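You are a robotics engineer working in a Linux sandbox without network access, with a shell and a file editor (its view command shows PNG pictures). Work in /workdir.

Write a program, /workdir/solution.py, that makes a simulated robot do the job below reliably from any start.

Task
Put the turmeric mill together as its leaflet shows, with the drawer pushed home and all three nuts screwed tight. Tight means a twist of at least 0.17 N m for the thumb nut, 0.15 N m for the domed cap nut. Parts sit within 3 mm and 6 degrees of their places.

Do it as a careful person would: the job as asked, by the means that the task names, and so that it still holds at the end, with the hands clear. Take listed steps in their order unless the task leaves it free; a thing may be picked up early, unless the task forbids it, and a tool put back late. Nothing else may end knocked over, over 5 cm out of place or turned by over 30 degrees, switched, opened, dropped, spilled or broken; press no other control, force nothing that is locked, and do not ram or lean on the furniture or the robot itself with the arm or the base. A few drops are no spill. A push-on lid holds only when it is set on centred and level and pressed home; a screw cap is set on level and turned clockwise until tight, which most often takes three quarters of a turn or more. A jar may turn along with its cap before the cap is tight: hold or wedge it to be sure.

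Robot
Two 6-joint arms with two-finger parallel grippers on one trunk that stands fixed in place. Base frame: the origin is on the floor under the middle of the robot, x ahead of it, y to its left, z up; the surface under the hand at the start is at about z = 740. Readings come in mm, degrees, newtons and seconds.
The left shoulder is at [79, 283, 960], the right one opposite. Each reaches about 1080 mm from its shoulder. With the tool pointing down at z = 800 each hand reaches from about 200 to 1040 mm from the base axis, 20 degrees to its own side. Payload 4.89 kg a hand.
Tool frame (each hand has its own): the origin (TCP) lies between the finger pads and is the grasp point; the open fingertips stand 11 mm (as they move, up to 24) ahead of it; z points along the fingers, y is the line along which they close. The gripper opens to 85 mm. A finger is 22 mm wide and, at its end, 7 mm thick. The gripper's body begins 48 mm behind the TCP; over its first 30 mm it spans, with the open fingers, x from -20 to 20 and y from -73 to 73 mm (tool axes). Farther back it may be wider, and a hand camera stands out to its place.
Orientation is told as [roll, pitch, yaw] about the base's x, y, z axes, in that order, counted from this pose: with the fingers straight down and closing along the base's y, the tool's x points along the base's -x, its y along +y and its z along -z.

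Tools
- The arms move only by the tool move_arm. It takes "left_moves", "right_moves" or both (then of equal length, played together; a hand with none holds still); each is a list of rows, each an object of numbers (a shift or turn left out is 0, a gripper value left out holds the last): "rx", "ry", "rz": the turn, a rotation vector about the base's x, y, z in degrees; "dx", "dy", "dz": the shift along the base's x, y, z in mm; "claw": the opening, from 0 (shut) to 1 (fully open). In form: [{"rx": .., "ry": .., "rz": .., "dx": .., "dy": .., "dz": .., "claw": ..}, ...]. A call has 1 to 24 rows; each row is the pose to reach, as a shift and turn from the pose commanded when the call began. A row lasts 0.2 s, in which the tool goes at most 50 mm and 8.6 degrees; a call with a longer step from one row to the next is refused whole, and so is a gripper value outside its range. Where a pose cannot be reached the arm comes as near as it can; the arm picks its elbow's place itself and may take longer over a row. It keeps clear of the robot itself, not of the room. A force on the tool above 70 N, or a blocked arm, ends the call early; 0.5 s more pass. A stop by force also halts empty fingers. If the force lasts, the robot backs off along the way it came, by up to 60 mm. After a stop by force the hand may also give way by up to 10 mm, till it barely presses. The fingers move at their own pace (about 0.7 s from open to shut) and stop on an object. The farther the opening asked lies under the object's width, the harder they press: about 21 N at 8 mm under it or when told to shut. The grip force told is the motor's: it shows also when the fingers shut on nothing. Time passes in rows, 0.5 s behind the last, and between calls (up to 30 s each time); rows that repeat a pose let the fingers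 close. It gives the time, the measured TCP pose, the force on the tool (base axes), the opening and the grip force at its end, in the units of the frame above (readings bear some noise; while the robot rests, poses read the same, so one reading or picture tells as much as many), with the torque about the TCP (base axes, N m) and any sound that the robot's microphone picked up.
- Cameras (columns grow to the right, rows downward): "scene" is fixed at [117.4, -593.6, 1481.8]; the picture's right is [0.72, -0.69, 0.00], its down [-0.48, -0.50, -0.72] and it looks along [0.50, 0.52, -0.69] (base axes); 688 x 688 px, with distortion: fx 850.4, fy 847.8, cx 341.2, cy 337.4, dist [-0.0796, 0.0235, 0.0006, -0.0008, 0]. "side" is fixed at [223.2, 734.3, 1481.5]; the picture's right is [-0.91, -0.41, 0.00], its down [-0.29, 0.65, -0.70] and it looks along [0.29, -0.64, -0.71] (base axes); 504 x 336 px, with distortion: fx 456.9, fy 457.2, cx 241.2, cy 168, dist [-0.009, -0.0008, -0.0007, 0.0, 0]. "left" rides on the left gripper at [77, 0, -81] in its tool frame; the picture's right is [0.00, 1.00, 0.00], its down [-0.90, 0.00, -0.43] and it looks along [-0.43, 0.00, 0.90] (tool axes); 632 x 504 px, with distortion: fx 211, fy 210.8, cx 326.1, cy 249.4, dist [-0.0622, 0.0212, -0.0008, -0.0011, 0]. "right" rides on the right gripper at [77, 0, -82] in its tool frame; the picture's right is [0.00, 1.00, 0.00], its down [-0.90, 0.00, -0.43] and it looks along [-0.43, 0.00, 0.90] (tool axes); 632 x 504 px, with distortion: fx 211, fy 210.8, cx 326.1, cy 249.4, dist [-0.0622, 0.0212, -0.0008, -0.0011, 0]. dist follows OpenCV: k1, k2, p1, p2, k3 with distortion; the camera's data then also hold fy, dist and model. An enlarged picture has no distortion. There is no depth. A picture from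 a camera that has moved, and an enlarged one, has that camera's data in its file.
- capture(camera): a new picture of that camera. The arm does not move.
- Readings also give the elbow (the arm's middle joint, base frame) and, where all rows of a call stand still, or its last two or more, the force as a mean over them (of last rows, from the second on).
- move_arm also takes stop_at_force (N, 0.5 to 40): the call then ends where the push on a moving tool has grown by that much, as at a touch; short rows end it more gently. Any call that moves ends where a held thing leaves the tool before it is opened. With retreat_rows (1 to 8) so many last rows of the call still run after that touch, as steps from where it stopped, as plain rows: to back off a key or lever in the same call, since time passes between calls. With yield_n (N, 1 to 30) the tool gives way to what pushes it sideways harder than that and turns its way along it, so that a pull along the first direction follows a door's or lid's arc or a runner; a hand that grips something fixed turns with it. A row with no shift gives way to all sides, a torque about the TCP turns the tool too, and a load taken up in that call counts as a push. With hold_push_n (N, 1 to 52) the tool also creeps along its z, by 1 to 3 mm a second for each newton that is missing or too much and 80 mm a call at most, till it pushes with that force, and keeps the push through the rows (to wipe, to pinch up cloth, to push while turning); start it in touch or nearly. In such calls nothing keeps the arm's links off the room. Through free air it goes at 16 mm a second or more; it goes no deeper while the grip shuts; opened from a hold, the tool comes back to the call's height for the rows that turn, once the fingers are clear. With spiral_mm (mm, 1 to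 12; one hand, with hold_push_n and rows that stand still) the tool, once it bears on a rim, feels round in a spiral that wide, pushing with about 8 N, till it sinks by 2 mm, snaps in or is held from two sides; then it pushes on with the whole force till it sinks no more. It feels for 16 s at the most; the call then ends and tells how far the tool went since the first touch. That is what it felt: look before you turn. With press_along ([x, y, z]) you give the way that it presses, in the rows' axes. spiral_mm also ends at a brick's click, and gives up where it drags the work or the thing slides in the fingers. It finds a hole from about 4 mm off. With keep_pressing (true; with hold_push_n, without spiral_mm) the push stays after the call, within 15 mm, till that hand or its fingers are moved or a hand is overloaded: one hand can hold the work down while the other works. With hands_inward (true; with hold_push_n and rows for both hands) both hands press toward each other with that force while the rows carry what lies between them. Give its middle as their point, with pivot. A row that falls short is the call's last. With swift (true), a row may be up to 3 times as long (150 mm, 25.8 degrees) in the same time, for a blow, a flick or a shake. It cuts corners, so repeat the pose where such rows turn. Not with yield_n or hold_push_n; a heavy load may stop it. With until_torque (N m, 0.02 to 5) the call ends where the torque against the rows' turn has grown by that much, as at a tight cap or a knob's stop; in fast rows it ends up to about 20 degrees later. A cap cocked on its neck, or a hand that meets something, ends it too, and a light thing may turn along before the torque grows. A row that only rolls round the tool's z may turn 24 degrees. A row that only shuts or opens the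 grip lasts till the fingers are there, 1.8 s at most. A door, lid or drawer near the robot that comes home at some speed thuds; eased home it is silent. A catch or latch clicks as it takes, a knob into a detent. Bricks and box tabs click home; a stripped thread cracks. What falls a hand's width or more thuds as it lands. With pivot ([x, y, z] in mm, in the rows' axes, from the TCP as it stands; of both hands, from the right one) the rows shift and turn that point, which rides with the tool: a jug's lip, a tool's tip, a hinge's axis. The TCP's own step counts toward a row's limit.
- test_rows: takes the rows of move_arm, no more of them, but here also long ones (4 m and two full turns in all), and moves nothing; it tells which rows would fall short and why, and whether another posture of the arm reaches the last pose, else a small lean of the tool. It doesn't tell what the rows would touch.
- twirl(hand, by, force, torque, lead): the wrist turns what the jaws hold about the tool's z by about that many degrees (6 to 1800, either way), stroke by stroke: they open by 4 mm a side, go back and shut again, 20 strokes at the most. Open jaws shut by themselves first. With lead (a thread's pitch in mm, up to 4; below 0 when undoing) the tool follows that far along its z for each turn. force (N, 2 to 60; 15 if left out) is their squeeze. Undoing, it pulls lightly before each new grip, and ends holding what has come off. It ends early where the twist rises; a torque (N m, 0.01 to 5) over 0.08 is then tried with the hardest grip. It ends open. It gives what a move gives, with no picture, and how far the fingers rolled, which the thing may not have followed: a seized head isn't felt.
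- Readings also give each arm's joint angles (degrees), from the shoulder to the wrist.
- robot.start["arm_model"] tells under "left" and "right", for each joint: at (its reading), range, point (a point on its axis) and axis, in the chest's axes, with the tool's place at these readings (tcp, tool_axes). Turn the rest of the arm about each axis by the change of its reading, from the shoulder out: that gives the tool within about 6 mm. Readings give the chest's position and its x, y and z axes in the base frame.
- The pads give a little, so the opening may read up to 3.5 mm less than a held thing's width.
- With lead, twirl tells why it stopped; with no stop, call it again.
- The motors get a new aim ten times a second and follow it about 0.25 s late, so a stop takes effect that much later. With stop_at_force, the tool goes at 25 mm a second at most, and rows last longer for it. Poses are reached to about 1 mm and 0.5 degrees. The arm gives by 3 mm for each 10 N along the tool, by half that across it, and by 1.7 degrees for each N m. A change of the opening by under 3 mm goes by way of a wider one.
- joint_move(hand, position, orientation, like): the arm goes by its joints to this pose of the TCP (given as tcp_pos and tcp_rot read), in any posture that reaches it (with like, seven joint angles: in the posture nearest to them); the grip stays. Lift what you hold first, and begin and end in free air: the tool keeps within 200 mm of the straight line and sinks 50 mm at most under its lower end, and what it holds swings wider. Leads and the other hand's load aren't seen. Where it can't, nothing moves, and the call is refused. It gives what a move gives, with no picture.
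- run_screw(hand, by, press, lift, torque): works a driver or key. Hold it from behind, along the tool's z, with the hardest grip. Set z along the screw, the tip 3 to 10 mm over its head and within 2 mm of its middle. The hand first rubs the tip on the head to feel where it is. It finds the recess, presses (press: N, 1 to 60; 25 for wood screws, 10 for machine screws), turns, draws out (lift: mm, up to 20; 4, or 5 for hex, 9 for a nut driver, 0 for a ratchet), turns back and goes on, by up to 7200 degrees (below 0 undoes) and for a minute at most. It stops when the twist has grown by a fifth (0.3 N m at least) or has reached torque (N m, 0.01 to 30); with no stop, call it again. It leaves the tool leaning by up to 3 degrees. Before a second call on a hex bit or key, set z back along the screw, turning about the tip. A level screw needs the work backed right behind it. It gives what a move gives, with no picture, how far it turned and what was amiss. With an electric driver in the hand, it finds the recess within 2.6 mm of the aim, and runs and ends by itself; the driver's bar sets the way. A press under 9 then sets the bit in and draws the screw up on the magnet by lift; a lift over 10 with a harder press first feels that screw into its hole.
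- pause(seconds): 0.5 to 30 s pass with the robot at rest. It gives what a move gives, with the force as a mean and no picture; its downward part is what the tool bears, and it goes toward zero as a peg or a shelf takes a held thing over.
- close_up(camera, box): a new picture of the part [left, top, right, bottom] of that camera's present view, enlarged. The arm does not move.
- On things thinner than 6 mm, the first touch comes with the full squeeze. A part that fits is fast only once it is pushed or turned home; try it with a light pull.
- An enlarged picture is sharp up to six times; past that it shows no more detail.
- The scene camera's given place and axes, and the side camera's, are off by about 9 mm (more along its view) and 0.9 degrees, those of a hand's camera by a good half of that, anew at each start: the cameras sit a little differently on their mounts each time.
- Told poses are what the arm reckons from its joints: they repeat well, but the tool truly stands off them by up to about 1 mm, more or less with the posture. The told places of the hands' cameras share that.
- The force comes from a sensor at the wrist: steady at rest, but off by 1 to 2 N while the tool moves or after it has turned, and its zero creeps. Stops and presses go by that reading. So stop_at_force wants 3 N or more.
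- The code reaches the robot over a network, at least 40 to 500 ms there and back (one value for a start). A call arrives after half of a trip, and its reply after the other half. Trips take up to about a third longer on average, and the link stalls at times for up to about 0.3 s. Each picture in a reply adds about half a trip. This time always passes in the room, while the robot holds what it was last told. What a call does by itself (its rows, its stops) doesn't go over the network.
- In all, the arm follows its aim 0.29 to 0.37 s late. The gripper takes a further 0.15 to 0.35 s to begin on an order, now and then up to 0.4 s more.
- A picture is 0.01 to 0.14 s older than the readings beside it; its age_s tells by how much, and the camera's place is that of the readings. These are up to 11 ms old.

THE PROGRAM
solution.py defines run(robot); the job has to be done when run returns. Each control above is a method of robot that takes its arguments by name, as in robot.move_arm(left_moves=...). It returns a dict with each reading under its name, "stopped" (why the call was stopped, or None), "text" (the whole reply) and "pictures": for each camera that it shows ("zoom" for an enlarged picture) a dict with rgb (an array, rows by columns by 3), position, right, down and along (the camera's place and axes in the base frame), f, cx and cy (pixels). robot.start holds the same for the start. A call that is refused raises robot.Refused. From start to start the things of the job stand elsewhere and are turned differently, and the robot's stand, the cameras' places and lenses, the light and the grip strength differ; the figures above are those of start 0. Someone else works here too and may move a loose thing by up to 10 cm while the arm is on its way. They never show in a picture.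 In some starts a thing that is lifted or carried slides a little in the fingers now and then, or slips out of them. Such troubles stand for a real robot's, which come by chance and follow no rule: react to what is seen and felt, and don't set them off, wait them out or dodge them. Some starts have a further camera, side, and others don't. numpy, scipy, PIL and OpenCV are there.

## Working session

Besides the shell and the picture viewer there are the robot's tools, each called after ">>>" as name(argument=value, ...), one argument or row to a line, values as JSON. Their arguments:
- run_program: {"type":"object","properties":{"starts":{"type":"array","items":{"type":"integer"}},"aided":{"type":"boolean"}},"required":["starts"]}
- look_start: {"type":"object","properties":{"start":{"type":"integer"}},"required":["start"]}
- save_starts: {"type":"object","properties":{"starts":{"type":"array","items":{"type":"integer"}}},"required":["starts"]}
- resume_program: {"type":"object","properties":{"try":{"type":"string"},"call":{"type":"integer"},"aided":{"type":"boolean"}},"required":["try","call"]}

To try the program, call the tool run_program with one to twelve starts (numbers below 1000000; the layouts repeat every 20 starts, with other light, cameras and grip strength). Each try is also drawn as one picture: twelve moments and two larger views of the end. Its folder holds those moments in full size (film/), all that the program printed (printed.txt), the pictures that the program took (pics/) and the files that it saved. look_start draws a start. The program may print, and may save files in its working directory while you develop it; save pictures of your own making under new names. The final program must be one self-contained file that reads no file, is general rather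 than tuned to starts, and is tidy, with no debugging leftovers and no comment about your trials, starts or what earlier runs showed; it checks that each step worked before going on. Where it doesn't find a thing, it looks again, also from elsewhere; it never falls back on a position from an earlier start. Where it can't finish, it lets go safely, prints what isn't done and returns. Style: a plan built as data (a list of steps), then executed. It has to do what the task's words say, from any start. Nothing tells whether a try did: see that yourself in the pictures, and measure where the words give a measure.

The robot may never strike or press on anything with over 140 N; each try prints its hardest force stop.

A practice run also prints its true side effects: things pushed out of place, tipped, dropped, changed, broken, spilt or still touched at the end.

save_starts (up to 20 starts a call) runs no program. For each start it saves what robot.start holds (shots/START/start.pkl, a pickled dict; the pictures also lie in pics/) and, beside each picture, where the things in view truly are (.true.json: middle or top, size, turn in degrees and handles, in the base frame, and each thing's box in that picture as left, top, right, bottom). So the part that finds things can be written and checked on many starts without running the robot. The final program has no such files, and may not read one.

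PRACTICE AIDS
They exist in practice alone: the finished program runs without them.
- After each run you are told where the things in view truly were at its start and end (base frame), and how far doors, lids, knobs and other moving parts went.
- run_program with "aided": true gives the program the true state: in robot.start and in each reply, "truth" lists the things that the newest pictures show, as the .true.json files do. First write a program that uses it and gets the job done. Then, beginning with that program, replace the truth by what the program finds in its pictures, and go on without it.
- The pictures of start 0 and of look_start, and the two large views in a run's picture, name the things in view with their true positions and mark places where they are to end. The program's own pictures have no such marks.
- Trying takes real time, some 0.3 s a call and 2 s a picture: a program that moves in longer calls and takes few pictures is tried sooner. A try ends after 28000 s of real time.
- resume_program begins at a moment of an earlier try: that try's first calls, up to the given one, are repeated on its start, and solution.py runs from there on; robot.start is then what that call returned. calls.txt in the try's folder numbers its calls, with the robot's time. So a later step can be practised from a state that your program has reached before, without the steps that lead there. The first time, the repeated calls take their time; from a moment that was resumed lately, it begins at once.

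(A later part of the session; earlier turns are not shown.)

```bash
cd /workdir/my; cat build.py; cat pv.py; ls *.py
```

```text
import glob,sys
s=''.join(open(f).read() for f in sorted(glob.glob('/workdir/my/src/*.py')))
open('/workdir/my/sol.py','w').write(s)
if len(sys.argv)>1:
    tail=open('/workdir/my/debug_tail.py').read() if sys.argv[1]=='debug' else ''
    if len(sys.argv)>2: tail+=open(sys.argv[2]).read()
    open('/workdir/solution.py','w').write(s+tail)
print(s.count('\n'),'lines')
"""Views from plain runs: view(run, picture number, hand)"""
import glob,json,functools,cv2,numpy as np, sol
def files(run): return sorted(glob.glob(f'/workdir/runs/{run}/pics/*_zoom.png'),key=lambda f:int(f.split('/')[-1].split('_')[0]))
def load(f,mount,opening=85.0):
    p=json.load(open(f[:-4]+'.json')); p['rgb']=cv2.imread(f)[:,:,::-1].copy()
    v=sol.View(p,np.zeros(3),opening,mount); v.tcp=np.array(p['position'])-v.tool@sol.CAMERA_PLACE
    return v
@functools.cache
def calib(run):
    F=files(run); out={}
    for hand,k in (('left',6),('right',9)):
        m=np.zeros(6); V=[load(f,m) for f in F[k:k+3]]
        B=[sol.find_box(v) for v in V[:2]]
        m[:],box=sol.calibrate(V[:2],B,V[2]); out[hand]=(m,box)
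    return out
def view(run,n,hand,opening=85.0): return load(f'/workdir/runs/{run}/pics/{n:03d}_zoom.png',calib(run)[hand][0],opening)
build.py
cal0.py
cal1.py
cal2.py
cal3.py
col.py
crankdata.py
data.py
dbg.py
debug_tail.py
e1.py
e2.py
e3.py
e4.py
e5.py
e6.py
ed.py
geo.py
held.py
hexdata.py
hexlog.py
lay.py
mkdrop.py
mkdrop2.py
mkresume.py
mock.py
mock_extra.py
mont.py
probe2.py
probe_lib.py
pv.py
rd.py
rest_data.py
show.py
slips.py
slips2.py
sol.py
sol_old.py
st.py
strokes.py
t1.py
t10.py
t11.py
t12.py
t13.py
t14.py
t15.py
t16.py
t17.py
t18.py
t19.py
t2.py
t20.py
t21.py
t22.py
t23.py
t24.py
t25.py
t26.py
t3.py
t4.py
t5.py
t6.py
t7.py
t8.py
t9.py
t_bare.py
t_cl.py
t_dr.py
t_dr2.py
t_m.py
vis0.py
x_cycle.py
x_drop.py
x_drop2.py
x_hex.py
x_lay.py
x_lost.py
x_resume.py
x_stop.py
```

```bash
cd /workdir/my; cat src/20_shapes.py | sed -n 1,400p
```

```text
# ---------------------------------------------------------------- the parts

ANY_TURN = tuple(range(0, 360, 10))


@dataclass(frozen=True)
class Grip:
    """How the fingers take a part."""
    spot: tuple            # where the TCP goes, in the part's frame
    width: float
    opening: float
    turns: tuple = ANY_TURN    # the hand's possible yaws, counted from the part's
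    pitch: float = 0.0
    ahead: float = 0.0     # how far the TCP goes past that spot, along the hand's heading
    rough: bool = False    # whether it is good only for moving the part to a free spot

    def leaning(self, pitch):
        """A rough grip at the same spot, with the hand leaning so far and the fingertips clear of the table."""
        (cosine, sine, _), reach = heading(pitch), tip_reach(self.width)
        height = max(self.spot[2] - reach, 2.5 + 11 * abs(sine)) + reach * cosine
        return replace(self, spot=(*self.spot[:2], height), pitch=pitch, ahead=(16 - reach) * sine, rough=True)


@dataclass(frozen=True, eq=False)
class Round:
    """A round part as a solid, by which it is known and gripped when it has fallen over."""
    corners: tuple         # (radius, height) round its section, from the foot outward and up
    waist: float           # the height along its axis at which the fingers take it then
    tilts: tuple = (90, 180)    # at which it may come to rest
    paint: str = None      # that it shows then, if not the same as upright

    @cached_property
    def skin(self):
        corners = [(radius, 0, z) for radius, z in self.corners]
        rings = np.vstack([corners] + [line(a, b, 5)[:, :3] for a, b in pairwise(corners)])
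        return np.vstack([arc(radius, z, step=5)[:, :3] for radius, _, z in rings])

    def holds(self, points):
        radii, heights = np.array(self.corners).T
        return np.hypot(points[..., 0], points[..., 1]) < np.interp(points[..., 2], heights, radii, 0, 0) - 0.3

    def creases(self, eye):
        """Samples of the edges and the skyline that show from this point."""
        corners, found = np.array(self.corners, float), []
        bands = np.roll(corners, -1, 0) - corners
        bands /= np.linalg.norm(bands, axis=1, keepdims=True)
        for (radius, z), below, above in zip(corners, np.roll(bands, 1, 0), bands):
            rim = arc(radius, z, step=1.5)
            outward = ((eye - rim[:, :3]) * np.cross(rim[:, 3:], UP)).sum(1)
            first, second = (rise * outward > spread * (eye[2] - z) for spread, rise in (below, above))
            found.append(rim[((first != second) | first & (below @ above < 0.8)) & (radius > 0)])
        for (r0, z0), (r1, z1) in pairwise(self.corners):
            cosine = (r0 + (r1 - r0) / (z1 - z0) * (eye[2] - z0)) / max(gap(eye, (0, 0)), 1) if z1 > z0 else 1
            for side in (1, -1) if abs(cosine) < 1 else ():
                way = heading(bearing(eye) + side * np.degrees(np.arccos(cosine)))
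                found.append(line(way * r0 + z0 * UP, way * r1 + z1 * UP, 1.5))
        samples = np.vstack(found)
        rays = (eye - samples[:, :3]) / np.linalg.norm(eye - samples[:, :3], axis=1, keepdims=True)
        return samples[~self.holds(samples[:, :3] + np.arange(1.0, 30)[:, None, None] * rays).any(0)]

    def outline(self, eye, tilt, *ridges):
        """Level edge samples, on a few levels, that look from this point like its edges when it rests at this tilt."""
        turn, shift = self.resting(tilt)
        samples = moved(np.vstack([self.creases((eye - shift) @ turn), *ridges]), turn, shift)
        rays = (samples[:, :3] - eye) / (samples[:, 2:3] - eye[2])
        points, ways = samples[:, :3] - rays * wrap(samples[:, 2:3], 2), samples[:, 3:] - rays * samples[:, 5:]
        return np.hstack([points.round(3), ways / (np.linalg.norm(ways, axis=1, keepdims=True) + 1e-9)])

    def resting(self, tilt):
        """The turn and shift that lay it on the table with its top tipped toward x and its waist over the origin."""
        turn = Rotation.from_euler('y', tilt, degrees=True).as_matrix()
        return turn, at_height(-self.waist * turn[:, 2], -(self.skin @ turn[2]).min())

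    def waist_height(self, tilt):
        return float(moved(self.waist * UP[None], *self.resting(tilt))[0, 2])


@dataclass(frozen=True, eq=False)
class Shape:
    """What a kind of part looks like, standing upright with its foot at the origin."""
    name: str
    edges: np.ndarray      # edges that show from any side above
    paint: str
    painted: np.ndarray    # points that have that paint
    blocks: tuple          # the tops of convex pieces that together enclose it
    grip: Grip = None
    drums: tuple = ()      # (x, radius, bottom, top) of round pieces, whose outline depends on the view
    period: float = 0.0    # the turn after which it looks the same; 0 if it is round
    match: float = 0.4     # the least score at which it counts as seen
    round: Round = None
    tilt: float = 0.0
    spare_grips: tuple = ()

    @cached_property
    def grips(self):
        return (self.grip,)

    @cached_property
    def rough_grips(self):
        """Grips for a tight spot."""
        grips = self.spare_grips or (self.grip,)
        return tuple(grip.leaning(pitch) for grip in grips for pitch in (0, 12, -12, 30, -30))

    @cached_property
    def rests(self):
        """The shapes that it may have after a fall, the upright one first."""
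        return (self, *(fallen(self, tilt) for tilt in (self.round.tilts if self.round else ())))

    def outline(self, eye):
        """Edge samples as seen from this point."""
        found = [self.edges]
        for x, radius, bottom, top in self.drums:
            toward = bearing(eye - [x, 0, 0])
            half = np.degrees(np.arccos(min(0.9, radius / max(gap(eye, (x, 0)), 1.0))))
            found.append(arc(radius, top, x, 0, step=max(radius / 8, 0.7)))
            if bottom < 4:
                found.append(arc(radius, bottom, x, 0, toward - half, toward + half, 2.0))
            for side in (half, -half):
                foot = heading(toward + side) * radius + [x, 0, 0]
                found.append(line(foot + bottom * UP, foot + top * UP, 5.0))
                found[-1][:, 3:] = heading(bearing(eye - foot))    # looks just like an upright edge from there
        return np.vstack(found)

    @cached_property
    def solid(self):
        return np.vstack(self.blocks)

    @cached_property
    def surround(self):
        """Points on the table a little way round it."""
        points = disc(self.radius + 18, 0)
        distance = cKDTree(self.solid[:, :2]).query(points[:, :2])[0]
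        return points[(distance > 10) & (distance < 19)]

    @cached_property
    def radius(self):
        return float(np.hypot(self.solid[:, 0], self.solid[:, 1]).max())

    @cached_property
    def height(self):
        return float(self.solid[:, 2].max())


class BoxShape(Shape):
    def outline(self, eye):
        """The top plate's edges, and those under it that it doesn't hide."""
        low = np.vstack([frame(-half, half, -half, half, z, 10) for half, z in ((PLATE, 60.5), (75, 12), (75, 0))])
        for z in (62, BOX_TOP):
            crossing = low[:, :2] + (eye[:2] - low[:, :2]) * (z - low[:, 2:3]) / (eye[2] - low[:, 2:3])
            low = low[np.abs(crossing).max(1) > PLATE + (z == BOX_TOP)]
        return np.vstack([self.edges, low])


@dataclass(frozen=True, eq=False)
class Fallen(Shape):
    """A round part, or one with a round piece to take it by, that has fallen over with its top tipped toward its x."""
    upright: Shape = None
    foot: tuple = (0, 0)   # of the whole part, from the round piece's foot
    lean: float = 0.0      # the way in which it has tipped, in the upright part's frame
    ridges: tuple = ()     # the edges of the other pieces, in the round piece's frame
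    floor: float = 0.0     # how far the fingers have to stay above the round piece's foot

    @property
    def rests(self):
        return self.upright.rests

    def outline(self, eye):
        return self.round.outline(eye, self.tilt, *self.ridges)

    @cached_property
    def next_tilt(self):
        """How it rests after it has been turned toward upright as far as a hand can do it in one go."""
        return 90 * ((self.tilt - 15) // 90)

    @cached_property
    def grips(self):
        """The plain grip, and one that leans so that the fingers clear the table both before and after that turn."""
        pitches = (self.tilt - self.next_tilt) * np.array([1, -2]) / 3
        cosines, sines = np.cos(np.radians(pitches)), np.sin(np.radians(pitches))
        heights = np.array([self.round.waist_height(tilt) for tilt in (self.tilt, self.next_tilt)])
        room = np.minimum(heights - [0, self.floor], 20) - [2, -2] - 11 * np.abs(sines)
        aside = np.clip(np.linalg.solve(np.column_stack([cosines, -sines]), room)[1], -7, 7)
        back = tip_reach(self.grip.width) - ((room + aside * sines) / cosines).min()
        spot = (back * sines[0] - aside * cosines[0], 0, heights[0] + back * cosines[0] + aside * sines[0])
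        return self.grip, replace(self.grip, spot=spot, turns=(180,), pitch=pitches[0])


@cache
def fallen(upright, tilt):
    """The shape that a round part has when it rests at this tilt."""
    if tilt == 0:
        return upright
    body, grip = upright.round, upright.grip
    skin, waist = moved(body.skin, *body.resting(tilt)), body.waist_height(tilt)
    inside = moved(body.skin * [0.85, 0.85, 1], *body.resting(tilt))
    grip = Grip((0, 0, max(waist - 8, 2.5) + tip_reach(grip.width)), grip.width, grip.opening, (0, 180))
    spares = [replace(grip, turns=ANY_TURN)] if skin[:, 0].max() < 60 else [
        Grip((x, 0, grip.spot[2]), grip.width, 32, (-30, 0, 30, 150, 180, 210)) for x in (0, 22, 44)]
    shape = Fallen(upright.name, None, body.paint or upright.paint, inside[inside[:, 2] > waist][::4].round(), (skin,),
                   grip, period=360, match=0.3, round=body, tilt=tilt, spare_grips=tuple(spares), upright=upright)
    return replace(shape, edges=shape.outline(200 * UP))


class HopperShape(Shape):
    @cached_property
    def rests(self):
        """On its side it rests on its flange and its rim, and can roll only till an ear touches the table."""
        side = fallen(self, 81)
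        return self, replace(side, blocks=(*side.blocks, slab(-50, -36, -90, 90, 70)), spare_grips=(), lean=90)


class CrankShape(Shape):
    @cached_property
    def rests(self):
        return self, self.lying(1), self.lying(-1)

    def lying(self, side):
        """The crank on one of its sides, where it rests on the knob's flank and the hub's rim."""
        def from_knob(samples):
            return moved(samples, spin(-90 * side), [0, side * KNOB_X, 0])

        knob = fallen(KNOB, 79)
        ridges = [arc(12, z, start=90 + 90 * side, end=270 + 90 * side, step=1.5) for z in (0, 10)]
        ridges += [line((10, -7.3 * side, z), (82, -7.3 * side, z), 1.5) for z in (0, 5)]
        flank = np.vstack([line((14, -7.3 * side, 2.5), (80, -7.3 * side, 2.5)), ridges[0][::2] + [0, 0, 5, 0, 0, 0]])
        flank, bulk = (moved(from_knob(points[:, :3]), *KNOB.round.resting(knob.tilt))
                       for points in (flank, np.vstack(ridges)))
        spares = (knob.grip, Grip((-7, 0, 25), 37, 56, (90, 270)), Grip((-20, side * KNOB_X, 27), 10, 28, (90, 270)))
        shape = replace(knob, name=self.name, paint=self.paint, painted=flank.round(), blocks=(*knob.blocks, bulk[::3]),
                        match=0.45, spare_grips=spares, upright=self, foot=(0, side * KNOB_X), lean=90 * side,
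                        ridges=(from_knob(np.vstack(ridges)),), floor=9)
        return replace(shape, edges=shape.outline(200 * UP))


BOX_TOP, PLATE = 77.1, 71.82
KNOB_X = 76.5
STUD = 79.2

BOX = BoxShape(
    'box', np.vstack([frame(-PLATE, PLATE, -PLATE, PLATE, BOX_TOP, 5), arc(24.56, BOX_TOP)]),
    'brown', disc(62, BOX_TOP, inner=32, step=10),
    (slab(-72, 72, -72, 72, BOX_TOP), frame(-75, 75, -75, 75, 12, 5)[:, :3],
     disc(3, 94, 56, 56), disc(3, 94, -56, -56)), period=90)
DRAWER = Shape(
    'drawer', np.vstack([frame(-27.9, 27.9, -31, 55.4, 34), frame(-24, 24, -31, 51.4, 34),
                         frame(-35.7, 35.7, -38.8, -31, 42.6)]),
    'brass', slab(-3, 3, -55, -49, 24, 3),
    (slab(-28, 28, -31, 55, 34), slab(-36, 36, -39, -31, 43), slab(-7, 7, -56, -39, 28)),
    Grip((0, -35, 36), 71.4, 81, (90, 270)), period=360, match=0.33,
    spare_grips=(*(Grip((0, y, 34), 55.8, 68, (90, 270)) for y in (0, 36)), Grip((0, -35, 55), 8, 26, (0, 180))))
RING = Shape(
    'ring burr', np.vstack([arc(22.6, 30.4), arc(19.3, 30.4)]),
    'grey', arc(21, 30.4)[:, :3], (disc(24, 30),), Grip((0, 0, 41.5), 47, 66),
    round=Round(((16, 0), (22.6, 0), (23.8, 1.3), (23.8, 29.1), (22.6, 30.4), (19.3, 30.4)), 15))
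SHAFT = Shape(
    'burr shaft', arc(14.2, 1.2, step=3),
    'dark', disc(12, 1.2, inner=6, step=3), (disc(15, 25), disc(6, 126)), Grip((0, 0, 97), 11.5, 40),
    drums=((0, 6, 26, 102.5), (0, 2.9, 113, 125)), match=0.33,
    round=Round(((0, 0), (14.6, 0), (6, 25), (6, 102.5), (5, 102.5), (5, 111), (2.9, 111), (2.9, 126), (0, 126)), 48,
                (95.3,), 'grey'))
HOPPER = HopperShape(
    'hopper', np.vstack([arc(40, 52), arc(36, 52, step=6)] + [
        samples for side, turn in ((1, 0), (-1, 180)) for samples in (
            arc(11.4, 4, side * STUD, 0, turn - 125, turn + 125, 2), arc(3.9, 4, side * STUD),
            line((side * 50, 8, 4), (side * 70, 8, 4)), line((side * 50, -8, 4), (side * 70, -8, 4)))]),
    'brass', np.vstack([arc(37, 52, step=10)[:, :3], slab(55, 73, -4, 4, 4), slab(-73, -55, -4, 4, 4)]),
    (disc(40, 52), slab(-90, 90, -11, 11, 4)),
    Grip((0, 0, 48.6), 79.3, 85, (*range(-50, 51, 10), *range(130, 231, 10)), -30), period=180,
    spare_grips=(Grip((0, 0, 51), 79.3, 85),),
    round=Round(((25, 0), (33.4, 0), (33.4, 4), (28.6, 4), (28.6, 27), (40, 40.5), (40, 52), (36, 52)), 46))
THUMB_NUT = Shape(
    'thumb nut', np.vstack([arc(11.1, 16, step=2), arc(3.3, 16)]),
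    'grey', disc(9, 16, inner=6, step=3), (disc(12, 16),), Grip((0, 0, 29), 23.3, 40), match=0.65,
    round=Round(((3.3, 0), (8.4, 0), (8.4, 3.5), (11.3, 3.5), (11.3, 16), (3.3, 16)), 10))
LID = Shape(
    'lid', np.vstack([arc(41, 9), arc(13.7, 25.6), arc(6.5, 25.6)]),
    'brown', disc(36, 9, inner=20, step=8), (disc(41, 11), disc(14, 26)), Grip((0, 0, 38), 27.5, 45))
COLLAR = Shape(
    'collar', np.vstack([arc(20, 12.5), arc(6.6, 12.5)]),
    'black', disc(17, 12.5, inner=10, step=4), (disc(20, 13),), Grip((0, 0, 25.5), 39.5, 56),
    drums=((0, 20, 0, 12),), match=0.5, round=Round(((6.6, 0), (20, 0), (20, 12.5), (6.6, 12.5)), 6.25, (90,)))
KNOB = Shape(
    'knob', None, 'wood', None, (), Grip((0, 0, 27), 23.7, 45),
    round=Round(((0, 5), (8.4, 5), (12.2, 26), (8, 37), (0, 37)), 25))
CRANK = CrankShape(
    'crank', np.vstack([arc(12, 10, step=2), line((14, 7.3, 4), (60, 7.3, 4)),
                        line((14, -7.3, 4), (60, -7.3, 4)), arc(12.2, 26, KNOB_X)]),
    'black', np.vstack([slab(14, 56, -3, 3, 4), arc(8.5, 10)[:, :3]]),
    (disc(12, 10), slab(0, 84, -7, 7, 5), disc(12, 37, 76)), Grip((24, 0, 26.3), 14, 32, (0, 180)),
    drums=((0, 12, 0, 10),), period=360, match=0.45,
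    spare_grips=(*(Grip((x, 0, 26.3), 14, 26, (0, 180)) for x in (24, 48)), Grip((KNOB_X, 0, 38), 23.7, 40)))
CRANK_ARM = replace(CRANK, edges=np.vstack([line((20, y, 4), (62, y, 4), 1.5) for y in (7.3, -7.3)]),
                    painted=slab(20, 56, -3, 3, 4), drums=())
CAP_NUT = Shape(
    'cap nut', arc(11, 16),
    'brass', disc(9, 16, step=3), (disc(12, 21),), Grip((0, 0, 28), 23.3, 40), drums=((0, 11, 3, 16),),
    round=Round(((3.3, 0), (8.4, 0), (8.4, 3.5), (11.3, 3.5), (11.3, 15), (9, 18.3), (5, 20.3), (0, 21)), 9,
                (90, 120, 135, 150, 165, 180)))

LOOSE_PARTS = (HOPPER, DRAWER, LID, CRANK, RING, COLLAR, SHAFT, CAP_NUT, THUMB_NUT, THUMB_NUT)


def on_box(place):
    """Whether a loose part with its foot here lies on the box's top, and not on the table."""
    return place[2] > TABLE + BOX_TOP / 2


@dataclass(eq=False)
class Part:
    """One part, with the place of its foot as far as that is known."""
    shape: Shape
    place: np.ndarray = None
    yaw: float = 0.0
    score: float = 0.0     # how well it matched the picture
    clarity: float = 0.0   # the same, by its outline alone
    fitted: bool = False
    last: np.ndarray = None    # where it was when it got lost
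    slides: int = 0        # how often it has seemed to slide in the fingers
    doubts: tuple = ()     # the places at which a close look has not shown it

    def doubted_at(self, place):
        return sum(gap(place, doubt) < 6 for doubt in self.doubts)

    def lose(self, near):
        self.place, self.last = None, near

    def world(self, samples):
        return moved(np.atleast_2d(np.asarray(samples, float)), spin(self.yaw), self.place)

    def point(self, x, y, z):
        return self.world([x, y, z])[0]

    def local(self, points):
        return (points - self.place) @ spin(self.yaw)


# ---------------------------------------------------------------- the hand

TILT = np.radians(25.5)
CAMERA_AXES = np.array([[0, -np.cos(TILT), -np.sin(TILT)], [1, 0, 0], [0, -np.sin(TILT), np.cos(TILT)]])
CAMERA_PLACE = np.array([77.0, 0.0, -81.0])
FULL_OPEN = 85.0
PAD_EDGES = np.vstack([
    samples for y in (42.65, -42.65) for samples in (
        line((-5, y, 11.35), (5, y, 11.35), 0.8), line((-11, y, -13.65), (-11, y, 4.35), 1.5),
        line((9.77, y + np.sign(y), 9.35), (9.77, y + 5.5 * np.sign(y), 9.35), 0.6))])


def tip_reach(opening):
    """How far the fingertips stand ahead of the TCP."""
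    return -32.3 + np.sqrt(57.15 ** 2 - (opening / 2 - 5.5) ** 2)


def gripper_blocks(opening):
    """Points on each finger and on the palm, in tool axes."""
    rings = [slab(-half, half, opening / 2, opening / 2 + thick, tip_reach(opening) - back, 7)
             for back, half, thick in ((0, 11, 7), (8, 11, 9), (17, 11, 14), (27, 13, 19), (37, 14, 26), (48, 16, 31))]
    span = 63 + 10 * opening / FULL_OPEN
    rings.append(slab(-18, 18, opening / 2, (opening / 2 + 31 + span) / 2 + 3, tip_reach(opening) - 60, 7))
    palm = [slab(-20, 20, -span, span, z, 12) for z in (-48, -63, -78)] + [arc(38, -68, step=12)[:, :3]]
    return [np.vstack(rings), np.vstack(rings) * [1, -1, 1], np.vstack(palm)]


@cache
def hand_points(opening):
    """Points on the gripper, the camera and the wrist, in tool axes."""
    wrist = [arc(45, z, step=14)[:, :3] for z in (-80, -105, -135, -165, -195)]
    camera = [slab(50, 102, -26, 26, z, 13) for z in (-70, -95)]
    return np.vstack(gripper_blocks(opening) + wrist + camera)
```

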